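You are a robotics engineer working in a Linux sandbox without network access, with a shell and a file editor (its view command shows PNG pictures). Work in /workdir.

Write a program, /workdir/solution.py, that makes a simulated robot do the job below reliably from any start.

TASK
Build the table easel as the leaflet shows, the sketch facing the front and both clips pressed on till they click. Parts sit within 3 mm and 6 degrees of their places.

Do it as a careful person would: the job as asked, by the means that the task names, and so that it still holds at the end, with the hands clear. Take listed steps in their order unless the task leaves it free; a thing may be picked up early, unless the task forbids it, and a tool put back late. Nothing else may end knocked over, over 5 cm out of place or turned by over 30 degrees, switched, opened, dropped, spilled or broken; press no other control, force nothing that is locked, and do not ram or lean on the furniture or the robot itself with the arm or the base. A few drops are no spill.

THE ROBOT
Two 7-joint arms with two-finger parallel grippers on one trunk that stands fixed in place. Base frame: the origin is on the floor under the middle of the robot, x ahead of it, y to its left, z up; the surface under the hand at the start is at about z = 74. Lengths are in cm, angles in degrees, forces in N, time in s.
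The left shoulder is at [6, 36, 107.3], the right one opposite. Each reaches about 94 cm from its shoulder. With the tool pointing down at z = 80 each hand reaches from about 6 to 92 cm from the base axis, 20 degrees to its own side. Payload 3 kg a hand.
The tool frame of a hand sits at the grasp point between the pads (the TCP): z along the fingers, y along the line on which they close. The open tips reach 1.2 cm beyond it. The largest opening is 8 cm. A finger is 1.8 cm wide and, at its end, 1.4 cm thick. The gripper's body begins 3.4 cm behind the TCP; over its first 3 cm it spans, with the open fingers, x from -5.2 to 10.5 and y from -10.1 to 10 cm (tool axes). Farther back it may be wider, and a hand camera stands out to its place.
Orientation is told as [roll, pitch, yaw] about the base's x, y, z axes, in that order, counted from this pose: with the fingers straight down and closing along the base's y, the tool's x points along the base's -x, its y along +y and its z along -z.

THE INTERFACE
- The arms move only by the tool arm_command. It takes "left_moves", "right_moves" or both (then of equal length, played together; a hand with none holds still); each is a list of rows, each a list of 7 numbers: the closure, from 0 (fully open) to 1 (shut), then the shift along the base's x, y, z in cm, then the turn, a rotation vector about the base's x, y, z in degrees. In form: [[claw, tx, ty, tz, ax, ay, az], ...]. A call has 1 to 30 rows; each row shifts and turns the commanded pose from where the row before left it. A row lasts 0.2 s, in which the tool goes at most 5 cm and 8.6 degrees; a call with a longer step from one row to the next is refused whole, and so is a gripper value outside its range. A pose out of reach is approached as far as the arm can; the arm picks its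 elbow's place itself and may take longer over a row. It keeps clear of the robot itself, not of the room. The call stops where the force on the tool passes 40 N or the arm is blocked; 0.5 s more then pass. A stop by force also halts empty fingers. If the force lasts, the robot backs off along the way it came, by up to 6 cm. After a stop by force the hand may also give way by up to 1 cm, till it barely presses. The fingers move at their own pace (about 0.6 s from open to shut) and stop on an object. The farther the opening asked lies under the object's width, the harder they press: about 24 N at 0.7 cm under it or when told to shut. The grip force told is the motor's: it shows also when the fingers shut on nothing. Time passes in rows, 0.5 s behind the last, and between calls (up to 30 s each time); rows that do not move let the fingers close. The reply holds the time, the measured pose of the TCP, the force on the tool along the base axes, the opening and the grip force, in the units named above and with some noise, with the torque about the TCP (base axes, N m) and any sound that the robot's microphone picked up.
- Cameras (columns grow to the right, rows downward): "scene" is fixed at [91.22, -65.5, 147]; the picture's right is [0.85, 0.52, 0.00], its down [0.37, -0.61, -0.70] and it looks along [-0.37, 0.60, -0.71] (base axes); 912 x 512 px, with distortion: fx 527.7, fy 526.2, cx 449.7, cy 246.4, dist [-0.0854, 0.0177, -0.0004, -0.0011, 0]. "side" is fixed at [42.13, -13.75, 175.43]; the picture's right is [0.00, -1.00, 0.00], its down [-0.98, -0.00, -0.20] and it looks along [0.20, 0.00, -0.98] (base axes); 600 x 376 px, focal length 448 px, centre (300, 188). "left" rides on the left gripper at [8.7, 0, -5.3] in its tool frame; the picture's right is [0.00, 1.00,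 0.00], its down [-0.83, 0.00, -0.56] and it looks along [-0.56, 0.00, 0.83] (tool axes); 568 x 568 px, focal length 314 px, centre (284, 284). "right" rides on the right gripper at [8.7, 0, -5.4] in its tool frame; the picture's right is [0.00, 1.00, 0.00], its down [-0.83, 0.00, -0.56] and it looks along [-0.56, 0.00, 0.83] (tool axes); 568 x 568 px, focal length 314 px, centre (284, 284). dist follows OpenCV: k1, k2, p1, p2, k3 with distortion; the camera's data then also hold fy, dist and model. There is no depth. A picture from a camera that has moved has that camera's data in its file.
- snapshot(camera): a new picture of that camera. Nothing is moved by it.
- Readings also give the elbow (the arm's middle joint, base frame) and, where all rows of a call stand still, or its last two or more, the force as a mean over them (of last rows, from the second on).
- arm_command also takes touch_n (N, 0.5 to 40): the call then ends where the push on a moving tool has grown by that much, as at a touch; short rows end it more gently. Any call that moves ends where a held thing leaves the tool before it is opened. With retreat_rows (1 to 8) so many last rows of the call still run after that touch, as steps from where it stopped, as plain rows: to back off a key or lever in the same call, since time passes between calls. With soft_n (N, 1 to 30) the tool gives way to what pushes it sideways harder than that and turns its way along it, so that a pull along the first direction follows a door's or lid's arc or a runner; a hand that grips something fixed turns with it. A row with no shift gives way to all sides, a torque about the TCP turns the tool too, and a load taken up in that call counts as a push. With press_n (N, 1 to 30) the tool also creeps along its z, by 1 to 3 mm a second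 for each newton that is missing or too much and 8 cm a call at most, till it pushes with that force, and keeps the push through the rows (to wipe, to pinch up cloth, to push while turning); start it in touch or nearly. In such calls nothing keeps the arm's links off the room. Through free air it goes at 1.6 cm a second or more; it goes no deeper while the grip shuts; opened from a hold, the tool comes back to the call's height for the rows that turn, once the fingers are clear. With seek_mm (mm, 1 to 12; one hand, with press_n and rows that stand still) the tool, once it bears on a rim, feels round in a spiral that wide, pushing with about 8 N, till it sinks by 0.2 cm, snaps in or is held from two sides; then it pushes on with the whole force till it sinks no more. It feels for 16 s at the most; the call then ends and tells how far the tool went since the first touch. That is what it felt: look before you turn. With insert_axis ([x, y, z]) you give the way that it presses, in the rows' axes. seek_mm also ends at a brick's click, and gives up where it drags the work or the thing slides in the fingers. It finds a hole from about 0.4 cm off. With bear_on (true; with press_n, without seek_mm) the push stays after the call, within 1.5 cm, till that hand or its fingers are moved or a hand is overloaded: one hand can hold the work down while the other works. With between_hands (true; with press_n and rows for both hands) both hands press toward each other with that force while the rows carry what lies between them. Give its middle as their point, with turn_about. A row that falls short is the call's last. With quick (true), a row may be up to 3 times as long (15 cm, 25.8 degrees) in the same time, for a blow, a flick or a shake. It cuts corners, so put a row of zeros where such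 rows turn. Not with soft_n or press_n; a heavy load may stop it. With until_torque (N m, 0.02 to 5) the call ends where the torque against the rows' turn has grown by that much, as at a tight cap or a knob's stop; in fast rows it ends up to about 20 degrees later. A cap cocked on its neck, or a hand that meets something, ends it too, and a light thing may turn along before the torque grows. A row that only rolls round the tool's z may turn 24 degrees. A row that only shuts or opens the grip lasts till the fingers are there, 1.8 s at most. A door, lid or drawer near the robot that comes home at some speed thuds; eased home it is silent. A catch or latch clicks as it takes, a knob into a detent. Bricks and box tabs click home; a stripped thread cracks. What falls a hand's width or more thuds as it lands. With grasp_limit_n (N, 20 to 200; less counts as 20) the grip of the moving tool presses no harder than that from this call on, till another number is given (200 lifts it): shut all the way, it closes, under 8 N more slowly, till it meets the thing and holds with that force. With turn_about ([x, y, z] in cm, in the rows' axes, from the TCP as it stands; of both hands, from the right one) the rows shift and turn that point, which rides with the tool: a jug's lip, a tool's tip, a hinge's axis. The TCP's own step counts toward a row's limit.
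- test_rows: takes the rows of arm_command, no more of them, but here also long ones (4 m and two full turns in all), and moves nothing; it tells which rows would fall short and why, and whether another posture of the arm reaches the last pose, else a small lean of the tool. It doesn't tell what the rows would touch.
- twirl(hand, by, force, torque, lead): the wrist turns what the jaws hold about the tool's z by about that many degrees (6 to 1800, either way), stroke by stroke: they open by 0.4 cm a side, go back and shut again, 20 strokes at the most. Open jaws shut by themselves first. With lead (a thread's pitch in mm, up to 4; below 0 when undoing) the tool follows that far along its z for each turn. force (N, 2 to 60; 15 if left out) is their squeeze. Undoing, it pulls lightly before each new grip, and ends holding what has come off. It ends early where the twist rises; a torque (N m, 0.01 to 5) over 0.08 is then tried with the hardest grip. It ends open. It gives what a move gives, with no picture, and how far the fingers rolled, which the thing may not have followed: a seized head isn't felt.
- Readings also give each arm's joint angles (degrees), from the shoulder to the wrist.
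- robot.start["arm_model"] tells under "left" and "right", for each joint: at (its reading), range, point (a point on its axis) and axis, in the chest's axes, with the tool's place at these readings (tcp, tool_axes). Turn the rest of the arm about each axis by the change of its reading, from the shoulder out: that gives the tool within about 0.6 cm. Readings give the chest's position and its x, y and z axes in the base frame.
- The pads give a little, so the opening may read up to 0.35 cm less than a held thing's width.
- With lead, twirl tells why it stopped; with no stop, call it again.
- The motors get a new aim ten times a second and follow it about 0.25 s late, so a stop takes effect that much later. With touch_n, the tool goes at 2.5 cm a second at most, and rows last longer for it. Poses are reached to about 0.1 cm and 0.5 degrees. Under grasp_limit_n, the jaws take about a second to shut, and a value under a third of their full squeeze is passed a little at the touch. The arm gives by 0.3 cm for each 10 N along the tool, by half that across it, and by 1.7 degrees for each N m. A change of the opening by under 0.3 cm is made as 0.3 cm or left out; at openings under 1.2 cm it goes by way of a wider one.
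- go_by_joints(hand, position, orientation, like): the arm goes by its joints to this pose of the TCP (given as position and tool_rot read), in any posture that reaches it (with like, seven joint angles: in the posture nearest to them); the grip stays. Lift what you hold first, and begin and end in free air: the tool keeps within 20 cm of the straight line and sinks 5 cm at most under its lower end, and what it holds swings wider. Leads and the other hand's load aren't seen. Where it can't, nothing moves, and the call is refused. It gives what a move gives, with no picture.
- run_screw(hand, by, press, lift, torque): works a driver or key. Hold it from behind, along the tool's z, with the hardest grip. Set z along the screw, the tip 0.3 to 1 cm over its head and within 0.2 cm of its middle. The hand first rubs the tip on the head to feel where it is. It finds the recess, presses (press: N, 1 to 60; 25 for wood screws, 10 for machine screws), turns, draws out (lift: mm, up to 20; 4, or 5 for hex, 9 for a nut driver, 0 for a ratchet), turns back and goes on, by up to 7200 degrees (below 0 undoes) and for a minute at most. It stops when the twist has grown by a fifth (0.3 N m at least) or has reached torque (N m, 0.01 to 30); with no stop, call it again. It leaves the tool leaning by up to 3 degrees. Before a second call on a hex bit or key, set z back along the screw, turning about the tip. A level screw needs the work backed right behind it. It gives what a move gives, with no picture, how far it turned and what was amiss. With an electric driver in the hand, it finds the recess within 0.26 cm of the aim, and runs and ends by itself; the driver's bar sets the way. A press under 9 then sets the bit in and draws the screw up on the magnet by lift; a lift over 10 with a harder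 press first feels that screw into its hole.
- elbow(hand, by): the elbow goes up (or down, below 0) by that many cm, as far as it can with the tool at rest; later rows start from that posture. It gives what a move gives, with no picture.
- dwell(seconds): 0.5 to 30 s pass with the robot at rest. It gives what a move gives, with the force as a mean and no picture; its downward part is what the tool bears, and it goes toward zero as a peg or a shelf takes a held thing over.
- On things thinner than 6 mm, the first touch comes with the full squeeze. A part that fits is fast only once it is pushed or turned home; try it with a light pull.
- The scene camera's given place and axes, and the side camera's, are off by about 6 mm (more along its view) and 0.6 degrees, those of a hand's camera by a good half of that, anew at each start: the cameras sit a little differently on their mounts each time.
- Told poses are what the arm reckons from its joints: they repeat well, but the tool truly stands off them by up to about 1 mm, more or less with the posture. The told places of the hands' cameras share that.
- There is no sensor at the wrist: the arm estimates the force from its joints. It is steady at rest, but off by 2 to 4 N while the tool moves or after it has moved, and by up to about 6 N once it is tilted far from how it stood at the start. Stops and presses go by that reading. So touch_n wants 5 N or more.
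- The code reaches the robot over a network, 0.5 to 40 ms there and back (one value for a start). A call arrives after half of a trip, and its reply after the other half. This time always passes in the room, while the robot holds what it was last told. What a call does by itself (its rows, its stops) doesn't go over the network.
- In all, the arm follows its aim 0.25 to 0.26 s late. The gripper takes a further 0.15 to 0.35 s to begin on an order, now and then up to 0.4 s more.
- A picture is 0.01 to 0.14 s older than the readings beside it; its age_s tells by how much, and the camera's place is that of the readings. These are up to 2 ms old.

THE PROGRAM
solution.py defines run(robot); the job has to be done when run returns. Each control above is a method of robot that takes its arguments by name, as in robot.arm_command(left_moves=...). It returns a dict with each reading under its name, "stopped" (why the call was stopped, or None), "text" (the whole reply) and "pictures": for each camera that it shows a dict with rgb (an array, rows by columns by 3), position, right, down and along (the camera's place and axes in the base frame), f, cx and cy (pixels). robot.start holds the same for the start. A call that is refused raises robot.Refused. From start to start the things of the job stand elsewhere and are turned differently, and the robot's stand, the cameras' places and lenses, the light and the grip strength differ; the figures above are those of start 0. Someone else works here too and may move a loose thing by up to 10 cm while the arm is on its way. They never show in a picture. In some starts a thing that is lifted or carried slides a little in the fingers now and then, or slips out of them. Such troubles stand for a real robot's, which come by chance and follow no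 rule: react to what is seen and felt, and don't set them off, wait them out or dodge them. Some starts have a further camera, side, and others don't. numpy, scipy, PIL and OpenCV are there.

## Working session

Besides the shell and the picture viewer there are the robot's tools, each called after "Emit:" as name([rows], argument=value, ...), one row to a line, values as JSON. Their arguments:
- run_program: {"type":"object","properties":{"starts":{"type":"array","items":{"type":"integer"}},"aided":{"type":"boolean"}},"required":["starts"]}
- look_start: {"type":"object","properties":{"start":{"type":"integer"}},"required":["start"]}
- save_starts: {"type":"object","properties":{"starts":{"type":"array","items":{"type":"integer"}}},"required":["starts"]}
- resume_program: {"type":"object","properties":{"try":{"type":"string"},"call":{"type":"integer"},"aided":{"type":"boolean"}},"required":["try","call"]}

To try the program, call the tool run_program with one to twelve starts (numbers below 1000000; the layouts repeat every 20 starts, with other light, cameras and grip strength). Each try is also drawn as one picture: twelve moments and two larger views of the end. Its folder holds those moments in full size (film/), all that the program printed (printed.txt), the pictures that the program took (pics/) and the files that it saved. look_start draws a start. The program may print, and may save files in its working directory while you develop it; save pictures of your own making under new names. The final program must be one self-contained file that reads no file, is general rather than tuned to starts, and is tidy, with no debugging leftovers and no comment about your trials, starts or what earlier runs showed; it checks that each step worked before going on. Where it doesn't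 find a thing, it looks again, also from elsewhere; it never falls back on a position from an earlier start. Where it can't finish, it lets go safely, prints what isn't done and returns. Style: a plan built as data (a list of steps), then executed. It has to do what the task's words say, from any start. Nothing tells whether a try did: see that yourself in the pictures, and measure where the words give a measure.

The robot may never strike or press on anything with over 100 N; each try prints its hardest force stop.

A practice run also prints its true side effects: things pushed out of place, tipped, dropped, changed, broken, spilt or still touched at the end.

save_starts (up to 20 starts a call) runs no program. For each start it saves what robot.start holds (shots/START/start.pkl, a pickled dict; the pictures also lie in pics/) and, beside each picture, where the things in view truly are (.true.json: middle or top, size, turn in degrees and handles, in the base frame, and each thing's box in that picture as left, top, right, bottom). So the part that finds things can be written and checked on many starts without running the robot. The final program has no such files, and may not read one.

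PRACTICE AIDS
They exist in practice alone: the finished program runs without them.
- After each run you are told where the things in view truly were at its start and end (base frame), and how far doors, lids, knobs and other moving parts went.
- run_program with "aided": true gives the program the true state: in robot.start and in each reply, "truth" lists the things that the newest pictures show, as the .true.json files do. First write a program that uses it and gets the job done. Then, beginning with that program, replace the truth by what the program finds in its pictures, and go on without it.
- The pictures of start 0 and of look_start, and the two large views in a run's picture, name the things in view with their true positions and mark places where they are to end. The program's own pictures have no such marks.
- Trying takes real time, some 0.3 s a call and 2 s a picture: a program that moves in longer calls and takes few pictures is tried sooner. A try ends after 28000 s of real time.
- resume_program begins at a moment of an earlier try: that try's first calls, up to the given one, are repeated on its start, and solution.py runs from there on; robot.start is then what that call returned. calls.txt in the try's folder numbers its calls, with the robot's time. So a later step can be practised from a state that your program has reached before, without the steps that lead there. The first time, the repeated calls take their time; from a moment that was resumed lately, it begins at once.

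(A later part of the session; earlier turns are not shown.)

View /workdir/tmp/a.png

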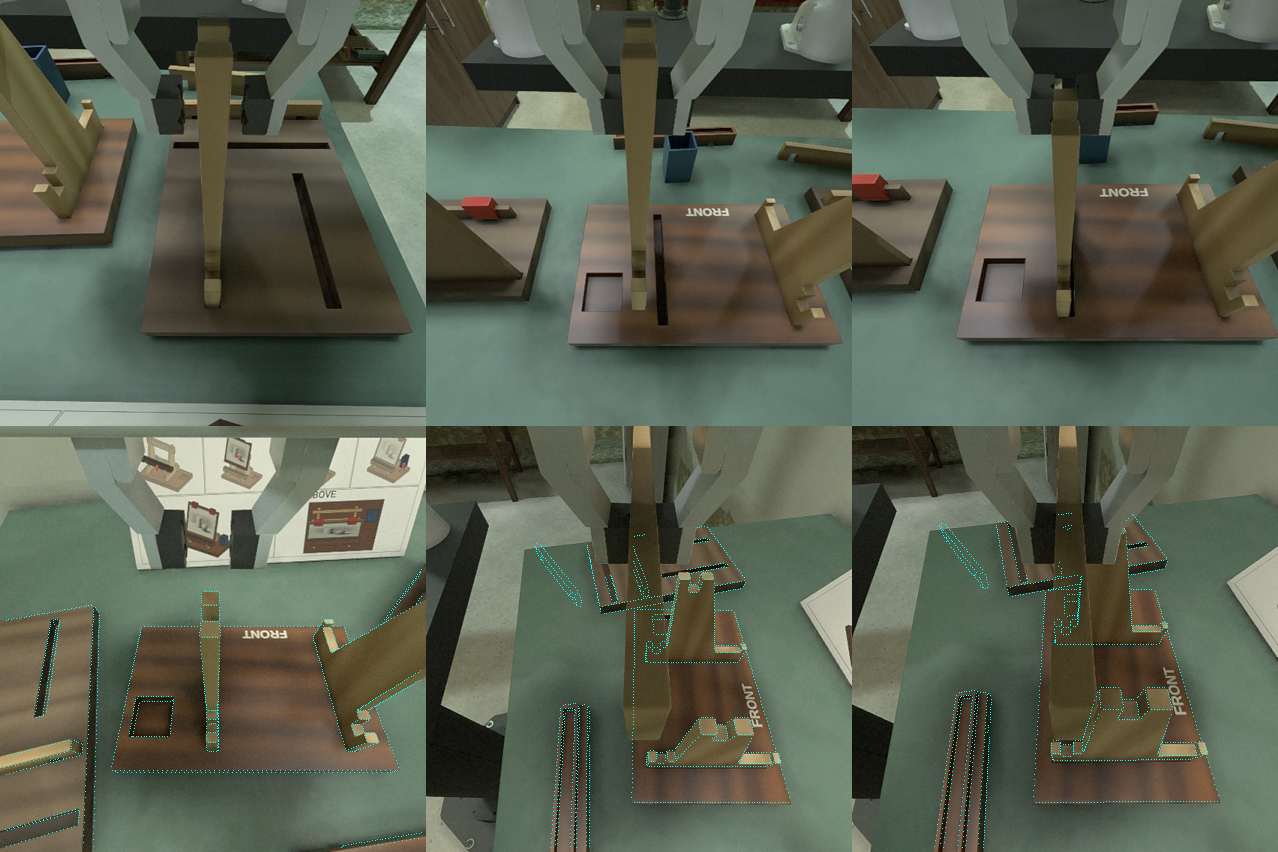

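```bash
cd /workdir && ls && wc -l src/*.py && cat src/a_geometry.py src/b_parts.py src/c_view.py
```

```text
dev
pics
runs
shots
solution.py
src
start0
tmp
  190 src/a_geometry.py
   57 src/b_parts.py
  120 src/c_view.py
  227 src/d_fit.py
  152 src/e_find.py
  165 src/f_arm.py
  116 src/g_room.py
  243 src/h_grips.py
  243 src/i_bench.py
  241 src/j_work.py
   46 src/k_plan.py
 1800 total
"""Builds the table easel: sides, rails, ledge, board, clips and cup, in the leaflet's order.

The hand cameras find the parts by colour, then fit the edges of their models. Every part is
measured again in the fingers, against its seat, before it is put in, and checked afterwards.
Lengths are in cm and poses are 4 x 4 matrices.
"""
import contextlib
import functools
import itertools
from collections import Counter, namedtuple

import cv2
import numpy as np
from scipy import ndimage
from scipy.spatial import cKDTree
from scipy.spatial.distance import cdist
from scipy.spatial.transform import Rotation

# ---------------------------------------------------------------------------- poses

X, Y, Z = np.eye(3)
TOOL_DOWN = np.diag([-1.0, 1.0, -1.0])


def pose(position=(0, 0, 0), axes=np.eye(3)):
    result = np.eye(4)
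    result[:3, :3], result[:3, 3] = axes, position
    return result


def turn(axis, degrees):
    return Rotation.from_rotvec(np.radians(degrees) * np.asarray(axis, float)).as_matrix()


def inverse(frame):
    return pose(-frame[:3, :3].T @ frame[:3, 3], frame[:3, :3].T)


def apply(frame, points):
    return np.asarray(points, float) @ frame[:3, :3].T + frame[:3, 3]


def shifted(frame, shift):
    return pose(frame[:3, 3] + shift, frame[:3, :3])


def from_twist(twist):
    """Pose from a shift and a rotation vector in radians."""
    return pose(twist[:3], Rotation.from_rotvec(twist[3:]).as_matrix())


def to_twist(frame):
    return np.r_[frame[:3, 3], Rotation.from_matrix(frame[:3, :3]).as_rotvec()]


def rigid(frame):
    """The same pose, rid of the rounding errors that repeated products pile up."""
    return from_twist(to_twist(frame))


def difference(a, b):
    """Distance in cm and angle in degrees between two poses."""
    twist = to_twist(inverse(a) @ b)
    return np.linalg.norm(twist[:3]), np.degrees(np.linalg.norm(twist[3:]))


def unit(vector):
    return vector / np.maximum(np.linalg.norm(vector, axis=-1, keepdims=True), 1e-9)


# ---------------------------------------------------------------------------- solids

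BLOCK_EDGES = [(i, i | bit) for bit in (1, 2, 4) for i in range(8) if not i & bit]
BLOCK_FACES = [[i for i in range(8) if bool(i & bit) == far] for bit in (4, 2, 1) for far in (False, True)]


def block(x, y, z):
    """The eight corners of a box with the given ranges."""
    return np.array(list(itertools.product(x, y, z)), float)


def taper(x, y, z, top_x=None, top_y=None):
    """A block whose second z face has other ranges than its first."""
    corners = block(x, y, z)
    corners[1::2] = block(top_x or x, top_y or y, z)[1::2]
    return corners


def carved(x, y, height, pockets):
    """Blocks of a slab with pockets, each given as (x range, y range, height of its floor)."""
    blocks = []
    cuts = sorted({*x, *(v for pocket in pockets for v in pocket[0])})
    for strip in zip(cuts, cuts[1:]):
        start = y[0]
        for _, span, floor in sorted((p for p in pockets if p[0][0] < np.mean(strip) < p[0][1]),
                                     key=lambda p: p[1]):
            blocks += [block(strip, (start, span[0]), (0, height)), block(strip, span, (0, floor))]
            start = span[1]
        blocks.append(block(strip, (start, y[1]), (0, height)))
    return [b for b in blocks if np.ptp(b, axis=0).min() > 1e-6]


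def around(middle, width):
    return middle - width / 2, middle + width / 2


class Solid:
    """A union of convex blocks."""

    def __init__(self, blocks):
        self.blocks = np.array(blocks)
        faces = self.blocks[:, BLOCK_FACES]
        normals = unit(np.cross(faces[:, :, 3] - faces[:, :, 0], faces[:, :, 2] - faces[:, :, 1]))
        outward = faces.mean(2) - self.blocks.mean(1)[:, None]
        self.normals = normals * np.sign((normals * outward).sum(-1, keepdims=True))
        self.offsets = (self.normals * faces.mean(2)).sum(-1)
        self.corners = self.blocks.reshape(-1, 3)
        self.low, self.high = self.corners.min(0), self.corners.max(0)
        self.middle = (self.low + self.high) / 2
        self.radius = np.linalg.norm(self.high - self.low) / 2

    def distance(self, points):
        """A lower bound of each point's distance from the solid, negative inside."""
        beyond = np.asarray(points) @ self.normals.reshape(-1, 3).T - self.offsets.ravel()
        return beyond.reshape(*beyond.shape[:-1], -1, 6).max(-1).min(-1)

    def hit(self, origin, rays):
        """Where each ray first enters the solid, in lengths of that ray."""
        slope = rays @ self.normals.reshape(-1, 3).T
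        slope[np.abs(slope) < 1e-9] = 1e-9
        at = (self.offsets.ravel() - self.normals.reshape(-1, 3) @ origin) / slope
        enter = np.where(slope < 0, at, -np.inf).reshape(len(rays), -1, 6).max(-1)
        leave = np.where(slope > 0, at, np.inf).reshape(len(rays), -1, 6).min(-1)
        return np.where((leave - enter > 5e-4) & (enter > 0), enter, np.inf).min(-1)

    def skin(self, spacing):
        """Points on the outer surface and their normals."""
        points, normals = [], []
        for corners, face_normals in zip(self.blocks, self.normals):
            for face, normal in zip(BLOCK_FACES, face_normals):
                a, b, c, d = corners[face]
                u, v = ((np.arange(n) + 0.5) / n for n in
                        np.ceil(np.linalg.norm([b - a, c - a], axis=1) / spacing))
                u, v = (w.reshape(-1, 1) for w in np.meshgrid(u, v))
                grid = (a * (1 - u) + b * u) * (1 - v) + (c * (1 - u) + d * u) * v
                grid = grid[self.distance(grid + 0.01 * normal) > 0]
                points.append(grid)
                normals.append(np.tile(normal, (len(grid), 1)))
        return np.vstack(points), np.vstack(normals)

    def creases(self):
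        """The straight edges of the surface, as pairs of ends."""
        angles = (np.arange(16) + 0.3) * np.pi / 8
        lines = {}
        for corners in self.blocks:
            for i, j in BLOCK_EDGES:
                way = unit(corners[j] - corners[i])
                length = np.linalg.norm(corners[j] - corners[i])
                cuts = np.unique(np.clip((self.corners - corners[i]) @ way, 0, length).round(5))
                u = unit(np.cross(way, np.eye(3)[np.abs(way).argmin()]))
                ring = 0.01 * (np.outer(np.cos(angles), u) + np.outer(np.sin(angles), np.cross(way, u)))
                for a, b in zip(cuts, cuts[1:]):
                    inside = (self.distance(corners[i] + way * (a + b) / 2 + ring) < 0).sum()
                    if inside not in (0, 7, 8, 9, 16):
                        at = corners[i] @ way
                        key = tuple(np.r_[way, corners[i] - at * way].round(4) + 0.0)
                        lines.setdefault(key, []).append([at + a, at + b])
        edges = []
        for key, spans in lines.items():
            merged = []
            for a, b in sorted(spans):
                if merged and a <= merged[-1][1] + 1e-3:
                    merged[-1][1] = max(merged[-1][1], b)
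                else:
                    merged.append([a, b])
            edges += [np.array(key[3:]) + np.outer(span, key[:3]) for span in merged]
        return np.array(edges)

    def outline(self, spacing):
        """Points along all edges and over the faces, for clearance tests."""
        edges = [np.linspace(a, b, int(np.linalg.norm(b - a) / spacing) + 2) for a, b in self.creases()]
        return np.vstack(edges + [self.skin(2 * spacing)[0]])


def flipped(blocks, height):
    return [b[[1, 0, 3, 2, 5, 4, 7, 6]] * (1, 1, -1) + (0, 0, height) for b in blocks]


def mirrored(blocks):
    return blocks + [b[[2, 3, 0, 1, 6, 7, 4, 5]] * (1, -1, 1) for b in blocks]


# ---------------------------------------------------------------------------- the kit

class Kind:
    """A sort of part. Its origin is under its middle; x runs to the easel's right, y to its back."""

    def __init__(self, name, colour, blocks, symmetry=1, sheet=None):
        self.name, self.colour, self.solid = name, colour, Solid(blocks)
        self.edges = self.solid.creases()
        self.skin, self.skin_normals = self.solid.skin(0.5)
        self.papered = np.zeros(len(self.skin), bool)
        if sheet is not None:
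            self.edges = np.vstack([self.edges, sheet[[(0, 1), (1, 5), (5, 4), (4, 0)]]])
            self.papered = Solid([sheet]).distance(self.skin) < 0
        self.outline = self.solid.outline(0.5)
        self.twins = [pose(axes=turn(Z, 360 * i / symmetry)) for i in range(symmetry)]


THICK = around(0, 0.9)
BASE = Kind("base", "red wood", carved(around(0, 24), around(0, 15), 2.0, [
    (around(-8.5, 1.0), around(0, 12.1), 0.8),
    (around(3.5, 1.0), around(0, 12.1), 0.8),
    (around(9.2, 3.7), around(3.0, 3.7), 0.8)]))
SIDE = Kind("side", "pale wood", [
    block(THICK, (-6, -5.5), (0, 4.3)),
    block(THICK, (-5.5, 3.6), (0, 3.6)),
    taper(THICK, (-2.35, 3.6), (3.6, 13.6), top_y=(0.4, 3.6)),
    taper(THICK, (0.4, 1.7), (13.6, 15), top_y=(0.785, 1.7)),
    block(THICK, (2.7, 3.6), (13.6, 15)),
    block(THICK, (3.6, 4.3), (0, 4.6)),
    block(THICK, (4.3, 5.3), (0, 3.2)),
    block(THICK, (5.3, 6), (0, 4.6))])
RAIL = Kind("rail", "pale wood", flipped(carved(around(0, 16), THICK, 2.8, [
    (around(x, 1.02), THICK, 1.4) for x in (-6, 6)]), 2.8), symmetry=2)
LEDGE = Kind("ledge", "red wood", flipped(carved(around(0, 19), around(0, 2.9), 1.6, [
    (around(x, 1.06), around(0, 2.9), 1.0) for x in (-6, 6)]), 1.6)
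    + [b + (0, 0, 1.6) for b in carved(around(0, 19), (-1.45, 0.55), 0.7, [
        (around(0, 18.05), (-1.1, 0.2), 0.0)])])
BOARD = Kind("board", "brown wood", carved(around(0, 19), around(0, 0.6), 15.5, [
    (around(x, 3.2), around(0, 0.6), 15.0) for x in (-5.5, 5.5)]),
    sheet=block(around(0, 17.1), (-0.33, -0.29), (1.05, 14.45)))
CLIP = Kind("clip", "red", flipped(carved(around(0, 3), around(0, 1.3), 2.6, [
    (around(0, 3), around(0, 0.7), 1.2)]), 2.6), symmetry=2)
CUP = Kind("cup", "blue", carved(around(0, 3.6), around(0, 3.6), 6.0, [
    (around(0, 3.1), around(0, 3.1), 0.3)]), symmetry=4)
RACK = Kind("rack", "dark wood", carved(around(0, 17), around(0, 25), 1.8, [
    *((around(x, 1.04), around(5, 12.2), 0.6) for x in (-4, 4)),
    *((around(0, 16.2), around(y, 1.04), 0.8) for y in (-5, -10))]))
HOLDER = Kind("holder", "dark wood", carved(around(0, 20), around(0, 12), 2.0, [
    (around(0, 19.2), around(4, 0.74), 0.5)]) + [block(around(0, 14), around(-3.2, 0.6), (2, 4))])

# What the stands are made to hold, and where.
STORED = {
    RACK: [(SIDE, pose((x, 5, 0.6))) for x in (-4, 4)] + [(RAIL, pose((0, y, 0.8))) for y in (-5, -10)],
    HOLDER: [(BOARD, pose((0, 4, 0.5)))] + [(CLIP, pose((x, -3.2, 2.6))) for x in (-4, 4)],
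}


# ---------------------------------------------------------------------------- things and pictures

TABLE = 74.0
# Shades of each material: logarithms of red to green, blue to green and brightness, against the table's.
SHADES = {
    "table": [(0, 0, 0), (0, 0, -0.6), (0.04, 0.02, 0.25)],
    "paper": [(0.18, 0.05, 0.7), (0.18, 0.03, 0.2), (0.17, 0.03, -0.5), (0.14, 0, -1.3)],
    "red wood": [(0.55, -0.15, -0.2), (0.48, -0.06, -0.1), (0.4, 0.02, 0.1), (0.32, 0.08, 0.35),
                 (0.55, -0.2, -1.0), (0.68, -0.2, -1.2), (0.45, -0.2, -1.3)],
    "pale wood": [(0.34, -0.18, 0.3), (0.36, -0.25, -0.1), (0.38, -0.33, -0.4), (0.36, -0.35, -0.9)],
    "brown wood": [(0.39, -0.12, 0), (0.4, -0.24, -0.6)],
    "dark wood": [(0.34, -0.05, -0.2), (0.35, -0.1, -0.6), (0.35, -0.2, -0.9), (0.33, -0.18, -1.3)],
    "red": [(0.62, 0.12, 0.3), (0.78, 0.08, 0.1), (0.93, 0.03, -0.1), (1.08, 0, -0.2), (1.25, -0.05, -0.3),
            (0.9, -0.15, -0.9), (1.08, -0.18, -1.0), (1.27, -0.2, -1.0)],
    "blue": [(-0.03, 0.27, -0.1), (-0.15, 0.38, -0.4), (-0.33, 0.47, -0.7), (-0.28, 0.32, -1.1), (-0.2, 0.17, -1.6)],
}
SHADE_SPREAD = np.float32([0.06, 0.06, 0.35])


class Thing:
    """One part and where it is believed to be: on its own, or in a hand."""

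    def __init__(self, kind, frame):
        self.kind, self.frame, self.hand, self.grip = kind, frame, None, None

    @property
    def pose(self):
        return self.hand.tool @ self.frame if self.hand else self.frame

    def middle(self):
        return apply(self.pose, self.kind.solid.middle)

    def pass_to(self, hand):
        self.frame, self.hand = inverse(hand.tool) @ self.pose if hand else self.pose, hand


def finger_blocks(gap, margin=0.0):
    y, m = gap / 2, margin
    return mirrored([block((-0.9 - m, 0.9 + m), (y - m, y + 1.4 + m), (-1.0 - m, 1.2 + m)),
                     taper((-1.05 - m, 1.05 + m), (y + 1.0 - m, y + 2.6 + m), (-3.6, -1.0),
                           top_x=(-0.9 - m, 0.9 + m), top_y=(y + 0.6 - m, y + 1.5 + m))])


def camera_pose(picture):
    axes = np.c_[picture["right"], picture["down"], picture["along"]]
    return pose(picture["position"], Rotation.from_matrix(axes).as_matrix())


class View:
    """A picture from a hand's camera."""

    def __init__(self, picture, hand, gap):
        self.hand, self.f = hand, picture["f"]
        self.centre = np.array([picture["cx"], picture["cy"]]) - 0.5
        self.rgb = np.asarray(picture["rgb"], np.float32)
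        self.tool = camera_pose(picture) @ inverse(hand.told_mount)
        self.fingers = Solid(finger_blocks(gap, 0.12) + [block((-2.2, 2.4), (-11, 11), (-6, -3.2))])
        logs = np.log(cv2.GaussianBlur(self.rgb, (0, 0), 0.8) + 8)
        self.shades = logs @ np.float32([[1, 0, 1 / 3], [-1, -1, 1 / 3], [0, 1, 1 / 3]])
        self.likenesses = None

    def camera(self):
        return self.tool @ self.hand.mount

    def project(self, points):
        return self.centre + self.f * points[..., :2] / np.maximum(points[..., 2:], 0.5)

    def rays(self, pixels):
        return np.concatenate([(pixels - self.centre) / self.f, np.ones_like(pixels[..., :1])], axis=-1)

    def contains(self, pixels, border=5):
        return ((pixels > border) & (pixels < np.array(self.rgb.shape[1::-1]) - 1 - border)).all(-1)

    def likeness(self, colour):
        """How much each pixel looks like this material, from 0 to 1."""
        if self.likenesses is None:
            shades = ((self.shades - self.hand.table_shade) / SHADE_SPREAD).reshape(-1, 3)
            square, odds = (shades * shades) @ np.ones(3, np.float32), {}
            for name, typical in SHADES.items():
                nearest = np.min([t @ t - shades @ (2 * t) for t in np.float32(typical) / SHADE_SPREAD], axis=0)
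                odds[name] = (1 + (square + nearest).reshape(self.rgb.shape[:2]) / 5) ** -4
            best = np.max(list(odds.values()), axis=0) + 1e-3
            self.likenesses = {name: value / best for name, value in odds.items()}
        return self.likenesses[colour]

    def edges_near(self, pixels, normals, reach, colour, inside):
        """The offsets and strengths of the strongest edges on the line across each point."""
        steps = np.arange(-reach - 3, reach + 4)
        lines = pixels[:, None] + steps[:, None] * normals[:, None]
        along = (normals @ [[0, 1], [-1, 0]])[:, None]
        profile = sum(sample(self.rgb, lines + k * along) for k in (-1.5, 0, 1.5)) / 3
        slope = np.linalg.norm(profile[:, 3:-1] - profile[:, 1:-3], axis=-1)
        before, here, after = slope[:, :-2], slope[:, 1:-1], slope[:, 2:]
        peak = (here >= before) & (here > after) & self.contains(lines[:, 3:-3], 1)
        offsets = steps[3:-3] + 0.5 * (before - after) / np.minimum(before - 2 * here + after, -1e-3) * peak
        contrast = (here / (8 + 0.08 * np.linalg.norm(profile[:, 3:-3], axis=-1))) ** 2
        like = sample(self.likeness(colour), lines)
        strengths = peak * contrast / (1 + contrast)
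        for side, within in zip((like[:, :-6] + like[:, 1:-5], like[:, 5:-1] + like[:, 6:]), inside):
            strengths = strengths * np.where(within[:, None], 0.3 + 0.35 * side, 1 - 0.15 * side)
        best = np.argsort(-strengths, axis=1)[:, :3 + reach // 4]
        return np.take_along_axis(offsets, best, 1), np.take_along_axis(strengths, best, 1)


def sample(image, pixels):
    """The image's values at a two-dimensional array of pixel places."""
    return cv2.remap(image, pixels.astype(np.float32), None, cv2.INTER_LINEAR)


def first_hit(solids, rays):
    """Where rays from the camera first meet one of these solids, each given with its pose in the camera."""
    first, ways = np.full(len(rays), np.inf), unit(rays)
    for solid, frame in solids:
        centre = apply(frame, solid.middle)
        near = centre @ centre - (ways @ centre) ** 2 < solid.radius ** 2
        if near.any():
            first[near] = np.minimum(first[near], solid.hit(inverse(frame)[:3, 3], rays[near] @ frame[:3, :3]))
    return first
```

```bash
cd /workdir && cat src/d_fit.py src/e_find.py
```

```text
# ---------------------------------------------------------------------------- fitting edges

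class Unknown:
    """A small motion of something about a frame, with the spread expected of it."""

    def __init__(self, frame, shift, degrees):
        self.frame = frame
        self.spread = np.r_[np.broadcast_to(shift, 3), np.radians(np.broadcast_to(degrees, 3))]
        self.twist = np.zeros(6)

    def motion(self):
        return self.frame @ from_twist(self.twist) @ inverse(self.frame)


def at_rest(thing, shift, degrees):
    """A part may have slid and turned on what it stands on; a thin one may lean in its slot."""
    if np.abs(thing.pose[2, :3]).max() < 0.985:
        return loose(thing, shift, degrees)
    if thing.pose[2, 2] < 0.5:
        return Unknown(pose(thing.middle()), (shift, shift, 0.05), (0.3, 0.3, degrees))
    leaning = np.where(thing.kind.solid.high[1::-1] < 0.7, min(degrees, 2), 0.12)
    return Unknown(thing.pose, (shift, shift, 0.04), (*leaning, degrees))


def in_fingers(shift, degrees):
    """A part may slide along the pads and turn about their middle, but hardly otherwise."""
    return Unknown(pose(0.3 * Z), (shift, 0.04, shift), (0.4, degrees, 0.4))


def loose(thing, shift, degrees):
    return Unknown(pose(thing.middle(), thing.pose[:3, :3]), shift, degrees)


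class Fit:
    """Moves things, and if asked the cameras, till their edges lie on those of the pictures.

    `unknowns` maps each thing, hand (for its camera's mount) or view (for the arm's error in
    that picture) to an Unknown. Things that ride on another one name it in `carried`.
    """

    def __init__(self, views, unknowns, scene, carried=None):
        self.views, self.unknowns, self.carried = views, unknowns, carried or {}
        self.things = [key for key in unknowns if isinstance(key, Thing)]
        self.things += [thing for thing in self.carried if thing not in unknowns]
        self.scene = list(dict.fromkeys(self.things + list(scene)))
        self.columns = {key: slice(6 * i, 6 * i + 6) for i, key in enumerate(unknowns)}
        self.spread = np.concatenate([u.spread for u in unknowns.values()] + [[]])

    def motion(self, key):
        return self.unknowns[key].motion() if key in self.unknowns else np.eye(4)

    def frames(self, view):
        """The tool's frame and the world's, as this view's camera has them."""
        tool = inverse(self.motion(view.hand) @ view.hand.mount)
        return tool, tool @ inverse(view.tool @ self.motion(view))

    def seen_pose(self, thing, view):
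        tool, world = self.frames(view)
        if thing.hand is view.hand:
            return tool @ self.motion(thing) @ thing.frame
        return world @ self.motion(self.carried.get(thing)) @ self.motion(thing) @ thing.pose

    def slopes(self, thing, view, points, pull):
        """How each unknown moves the picture of these points along `pull`."""
        tool, world = self.frames(view)
        held = thing.hand is view.hand
        movers = [(thing, tool if held else world, 1), (view.hand, tool, -1)]
        if not held:
            movers += [(view, tool, -1), (self.carried.get(thing), world, 1)]
        slopes = np.zeros((len(points), len(self.spread)))
        for key, parent, sign in movers:
            if key in self.unknowns:
                frame = parent @ self.unknowns[key].frame
                arm = points - apply(frame, self.unknowns[key].twist[:3])
                slopes[:, self.columns[key]] = sign * np.c_[pull @ frame[:3, :3],
                                                            np.cross(arm, pull) @ frame[:3, :3]]
        return slopes

    def hiders(self, view):
        return [(t.kind.solid, self.seen_pose(t, view)) for t in self.scene] + [(view.fingers, self.frames(view)[0])]

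    def visible(self, view, points):
        """Which of these points, given in the camera's frame, are in the picture and not hidden."""
        keep = (points[:, 2] > 2) & view.contains(view.project(points))
        keep[keep] = first_hit(self.hiders(view), points[keep]) > 0.997
        return keep

    def samples(self, view, thing, spacing):
        """Visible points on a thing's edges: place, pixel, edge normal in the picture, edge number."""
        ends = apply(self.seen_pose(thing, view), thing.kind.edges)
        numbers = np.flatnonzero(ends[:, :, 2].max(1) > 2)
        ends = ends[numbers]
        lengths = np.linalg.norm(np.diff(view.project(ends), axis=1)[:, 0], axis=1)
        counts = np.clip((lengths - 2) / spacing, 0, 60).round().astype(int)
        edge = np.repeat(np.arange(len(ends)), counts)
        part = (np.arange(len(edge)) - np.repeat(counts.cumsum() - counts, counts) + 1) / (counts[edge] + 1)
        way = ends[edge, 1] - ends[edge, 0]
        points = ends[edge, 0] + part[:, None] * way
        pixels = view.project(points)
        along = unit(view.project(points + 1e-3 * way) - pixels)
        keep = self.visible(view, points)
        return points[keep], pixels[keep], along[keep] @ [[0, 1], [-1, 0]], numbers[edge[keep]]

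    def measure(self, reach, spacing, apart):
        """For every edge point: its slopes, and the offsets and strengths of the picture's edges near it."""
        rows = []
        for view in self.views:
            for thing in self.things:
                points, pixels, normals, edges = self.samples(view, thing, spacing)
                keep = uncrowded(pixels, normals, apart)
                points, pixels, normals, edges = points[keep], pixels[keep], normals[keep], edges[keep]
                if len(points) < 3:
                    continue
                pull = np.c_[normals, -(normals * points[:, :2]).sum(1) / points[:, 2]] * view.f / points[:, 2:]
                frame = self.seen_pose(thing, view)
                inside = [np.isfinite(thing.kind.solid.hit(
                    inverse(frame)[:3, 3], view.rays(pixels + side * normals) @ frame[:3, :3])) for side in (-2, 2)]
                offsets, strengths = view.edges_near(pixels, normals, reach, thing.kind.colour, inside)
                rows.append(dict(view=view, thing=thing, pixels=pixels, normals=normals, edges=edges,
                                 offsets=offsets, strengths=strengths, scale=np.linalg.norm(pull, axis=1),
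                                 slopes=self.slopes(thing, view, points, pull)))
        self.rows = rows
        if not rows:
            return None
        return [np.concatenate([row[name] for row in rows]) for name in ("slopes", "offsets", "strengths")]

    def twists(self):
        return np.concatenate([u.twist for u in self.unknowns.values()])

    def step(self, change):
        for key, unknown in self.unknowns.items():
            unknown.twist = unknown.twist + change[self.columns[key]]

    def settle(self, data, change, widths):
        """Robust least squares from `change` on, each point drawn to its best edge nearby."""
        slopes, offsets, strengths = data
        rows, twists = np.arange(len(slopes)), self.twists()
        for width in widths:
            misses = offsets - (slopes @ change)[:, None]
            weights = strengths * np.exp(-0.5 * (misses / width) ** 2)
            best = weights.argmax(1)
            weight = weights[rows, best] / max(width, 1.0) ** 2
            normal = (slopes.T * weight) @ slopes + np.diag(self.spread ** -2)
            change = np.linalg.solve(normal, slopes.T @ (weight * offsets[rows, best]) - twists / self.spread ** 2)
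        self.normal = normal
        return change, weights[rows, best].sum() - 0.5 * (((twists + change) / self.spread) ** 2).sum()

    def search(self, reach):
        """Tries many motions within the expected spread and takes the best."""
        data = self.measure(reach, 7, 0)
        if data is None:
            return self
        slopes, offsets, strengths = data
        width = max(1.5, reach / 9)
        table = (strengths[:, :, None] * np.exp(
            -0.5 * ((offsets[:, :, None] - np.arange(-reach - 1, reach + 2)) / width) ** 2)).max(1)
        table[:, [0, -1]] = 0
        trials = np.random.default_rng(0).normal(size=(2500, len(self.spread))) * self.spread
        trials[0] = 0
        cells = np.clip(np.rint(trials @ slopes.T) + reach + 1, 0, 2 * reach + 2).astype(int)
        scores = table[np.arange(len(table)), cells].sum(1)
        seeds = trials[np.r_[0, np.argsort(-scores)[:14]]]
        widths = np.geomspace(1.5 * width, 1.1, 8)
        self.step(max((self.settle(data, seed, widths) for seed in seeds), key=lambda found: found[1])[0])
        return self

    def refine(self, rounds=((6, 2.5), (4, 1.2))):
        for reach, width in rounds:
            data = self.measure(reach, 4, 3.5)
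            if data is not None:
                self.step(self.settle(data, np.zeros(len(self.spread)), np.geomspace(width, 0.8, 5))[0])
        return self

    def support(self):
        """For each thing, the share of its edge points that the pictures confirm, and their number."""
        self.measure(4, 4, 3.5)
        result = {}
        for thing in self.things:
            found = [(row["strengths"] * (np.abs(row["offsets"]) < 1.2)).max(1) > 0.25
                     for row in self.rows if row["thing"] is thing]
            found = np.concatenate(found) if found else np.zeros(0)
            result[thing] = (found.sum() / max(len(found), 1), len(found))
        return result

    def colouring(self, thing):
        """How well the pictures show a thing's own colours on its faces, from 0 to 1."""
        kind, total, weight = thing.kind, 0.0, 1e-9
        for view in self.views:
            frame = self.seen_pose(thing, view)
            points = apply(frame, kind.skin)
            area = -(kind.skin_normals @ frame[:3, :3].T * unit(points)).sum(1) / (points ** 2).sum(1)
            keep = np.flatnonzero(area > 0)
            keep = keep[self.visible(view, points[keep])]
            if len(keep):
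                own, paper = (sample(view.likeness(colour), view.project(points[keep])[None])[0]
                              for colour in (kind.colour, "paper"))
                total += np.where(kind.papered[keep], paper, own) @ area[keep]
                weight += area[keep].sum()
        return total / weight

    def quality(self, thing):
        share, count = self.support()[thing]
        return share * count / (count + 4) * self.colouring(thing)

    def commit(self):
        for thing in self.things:
            thing.frame = rigid(self.motion(self.carried.get(thing)) @ self.motion(thing) @ thing.frame)
        for key, unknown in self.unknowns.items():
            if isinstance(key, View):
                key.tool = key.tool @ unknown.motion()
            elif not isinstance(key, Thing):
                key.mount = unknown.motion() @ key.mount
            unknown.twist = np.zeros(6)
        return self


def uncrowded(pixels, normals, apart):
    """Leaves out the points that have another, parallel edge so near that the two blur together."""
    keep = np.ones(len(pixels), bool)
    if apart and len(pixels):
        i, j = cKDTree(pixels).query_pairs(apart + 1.5, output_type="ndarray").T
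        across = np.abs(((pixels[i] - pixels[j]) * normals[i]).sum(1))
        crowded = (np.abs((normals[i] * normals[j]).sum(1)) > 0.9) & (across > 0.7) & (across < apart)
        keep[i[crowded]] = keep[j[crowded]] = False
    return keep


# ---------------------------------------------------------------------------- finding things

CELL = 0.4
FACES_UP = [np.eye(3), turn(X, 90), turn(X, -90), turn(X, 180), turn(Y, 90), turn(Y, -90)]


def table_shade(views):
    """The table's shade in one camera: that of the greenest part of what lies before the robot."""
    cells = np.array(list(itertools.product(range(40, 90), range(-35, 35), [TABLE])))
    shades = []
    for view in views:
        points = apply(inverse(view.camera()), cells)
        shades.append(sample(view.shades, view.project(points[Fit([], {}, []).visible(view, points)])[None])[0])
    shades = np.vstack(shades)
    shade = np.median(shades[shades[:, 0] < np.percentile(shades[:, 0], 30)], axis=0)
    return np.median(shades[np.abs(shades - shade)[:, :2].max(1) < 0.07], axis=0)


def resting(kind):
    """The different ways in which a part can lie on a level top, each with its middle over the origin."""
    ways = []
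    for axes in FACES_UP:
        size = np.abs(axes) @ (kind.solid.high - kind.solid.low)
        same = any(np.allclose(axes[2] @ twin[:3, :3], way[2, :3]) for way in ways for twin in kind.twins)
        if size[2] < 4 * size[:2].min() and not same:
            ways.append(pose(Z * size[2] / 2 - axes @ kind.solid.middle, axes))
    return ways


def apart(kind, a, b):
    """How far a part's corners lie apart in two poses; a turn that leaves it looking the same doesn't count."""
    corners = block(*zip(kind.solid.low, kind.solid.high))
    return min(np.linalg.norm(apply(a @ twin, corners) - apply(b, corners), axis=1).max() for twin in kind.twins)


def crowded(thing, scene, share):
    """Whether more than this share of a thing would lie in the bulk of another one."""
    for other in scene:
        points = apply(inverse(other.pose) @ thing.pose, thing.kind.skin[::7])
        if other.hand is None and (other.kind.solid.distance(points) < 0.05).mean() > share:
            return True
    return False


class Chart:
    """What several pictures show on level planes over the table, as far as no known thing hides it."""

    def __init__(self, views, scene, x=(18, 116), y=(-70, 62)):
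        self.views, self.scene = views, scene
        self.cells = np.stack(np.meshgrid(np.arange(*x, CELL), np.arange(*y, CELL), [0.0], indexing="ij"), -1)[:, :, 0]
        self.depths = []
        for view in views:
            pixels = np.stack(np.meshgrid(*(np.arange(0.0, n, 4) for n in view.rgb.shape[1::-1])), -1)
            depth = first_hit(Fit([], {}, scene).hiders(view), view.rays(pixels).reshape(-1, 3))
            depth = np.minimum(depth, 500).reshape(pixels.shape[:2]).astype(np.float32)
            self.depths.append(cv2.erode(depth, np.ones((3, 3))))

    def agreed(self, colour, height):
        """How well the pictures agree that each cell at this height is of this material.

        Bare table speaks more against it than another colour does, which may be something in front.
        """
        logs, count = -0.5, 0.25
        for view, depth in zip(self.views, self.depths):
            points = apply(inverse(view.camera()), self.cells + Z * height)
            pixels = view.project(points)
            seen = view.contains(pixels) & (points[..., 2] > 2) & (points[..., 2] < sample(depth, pixels / 4) + 1)
            likeness = np.maximum(view.likeness(colour), 0.3 - 0.22 * view.likeness("table"))
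            logs, count = logs + seen * sample(np.log(likeness), pixels), count + seen
        return np.exp(logs / count)

    def guesses(self, kind, ways, floors, count):
        """The poses at which the part's footprint best matches its colour."""
        found = []
        for way, floor in itertools.product(ways, floors):
            middle = apply(way, kind.solid.middle)
            layer = self.agreed(kind.colour, floor + middle[2]).astype(np.float32)
            half = int((kind.solid.radius + 2) / CELL)
            for yaw in range(0, 360, 4):
                placed = pose(axes=turn(Z, yaw)) @ way
                scores = cv2.filter2D(layer, -1, footprint(kind, placed, half), borderType=cv2.BORDER_REPLICATE)
                peaks = np.argwhere((scores == cv2.dilate(scores, np.ones((7, 7)))) & (scores > 0.12))
                for i, j in sorted(peaks, key=lambda at: -scores[tuple(at)])[:4]:
                    found.append((scores[i, j], shifted(placed, self.cells[i, j] + Z * floor)))
        best = []
        for _, frame in sorted(found, key=lambda entry: -entry[0]):
            if (all(apart(kind, frame, other) > 0.25 * kind.solid.radius for other in best)
                    and not crowded(Thing(kind, frame), self.scene, 0.3)):
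                best.append(frame)
            if len(best) == count:
                break
        return best

    def backdrop(self):
        """Points that fill the leaflets leaning at the back, the wall's distance, and the bare table's cells."""
        patches, _ = ndimage.label(ndimage.binary_erosion(self.agreed("table", TABLE) > 0.62))
        central = patches[:, np.abs(self.cells[0, :, 1]) < 25]
        bare = np.isin(patches, np.flatnonzero(np.bincount(central.ravel()) * CELL ** 2 > 20)) & (patches > 0)
        pale = cv2.blur(np.float32(self.agreed("paper", TABLE) > 0.4), (5, 11)) > 0.5
        xs, ys = self.cells[:, 0, 0], self.cells[0, :, 1]
        rows = np.flatnonzero(bare.sum(0) * CELL > 5)
        fronts = np.full(len(ys), np.inf)
        for row in rows:
            ground = np.flatnonzero(bare[:, row])
            behind = np.flatnonzero(pale[:, row] & (xs > xs[ground[5]] + 25))
            fronts[row] = xs[behind[0] if len(behind) else ground[-1]]
        wall = np.percentile(fronts[rows], 92)
        fronts = ndimage.minimum_filter(ndimage.grey_opening(ndimage.median_filter(fronts, 7), 31), 9) - 0.6
        points = [(x, y, TABLE + z) for y, front in zip(ys[::4], fronts[::4]) if front < wall - 5
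                  for z in np.arange(0, 29, 1.6) for x in np.arange(front + z / 1.65, min(front + 22, wall), 2.5)]
        return np.reshape(points, (-1, 3)), wall, self.cells[bare][:, :2]


def footprint(kind, frame, half):
    """Weights for matching: positive under the part, negative in a ring around it."""
    under = np.zeros((2 * half + 1,) * 2, np.uint8)
    for corners in apply(frame, kind.solid.blocks):
        hull = cv2.convexHull(np.rint(16 * (corners[:, 1::-1] / CELL + half)).astype(np.int32))
        cv2.fillConvexPoly(under, hull, 1, shift=4)
    away = cv2.distanceTransform(1 - under, cv2.DIST_L2, 3) * CELL
    ring = (away > 0.5) & (away < 1.8)
    return np.float32(under / under.sum() - ring / ring.sum())


def mount_error(hand, cm, degrees):
    return Unknown(pose(hand.mount[:3, 3]), cm, degrees)


def pixels_for(cm, thing, views):
    """How many pixels this length takes up at the thing, in the nearest picture."""
    return int(np.clip(max(cm * v.f / np.linalg.norm(v.camera()[:3, 3] - thing.middle()) for v in views), 8, 30))


def recognise(kind, guesses, views, scene, load=(), hands=(), askew=False):
    """Fits a part with its load at each guessed pose; gives the best quality and its fit.

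    The cameras of the given hands are adjusted too. A part that may be askew is free to tip and rise.
    """
    best = 0.0, None
    for frame in guesses:
        thing = Thing(kind, frame)
        if askew:
            for cm, degrees in ((1.0, 10), (0.6, 6)):
                Fit(views, {thing: loose(thing, cm, degrees)}, scene).search(30).refine().commit()
        unknowns = {thing: (loose if askew else at_rest)(thing, 0.7, min(15, 30 / kind.solid.radius))}
        unknowns.update({hand: mount_error(hand, 0.35, 0.3) for hand in hands})
        riders = {Thing(rider, frame @ seat): thing for rider, seat in load}
        fit = Fit(views, unknowns, scene, riders).search(pixels_for(2.2, thing, views)).refine()
        best = max(best, (fit.quality(thing), fit), key=lambda entry: entry[0])
    return best
```

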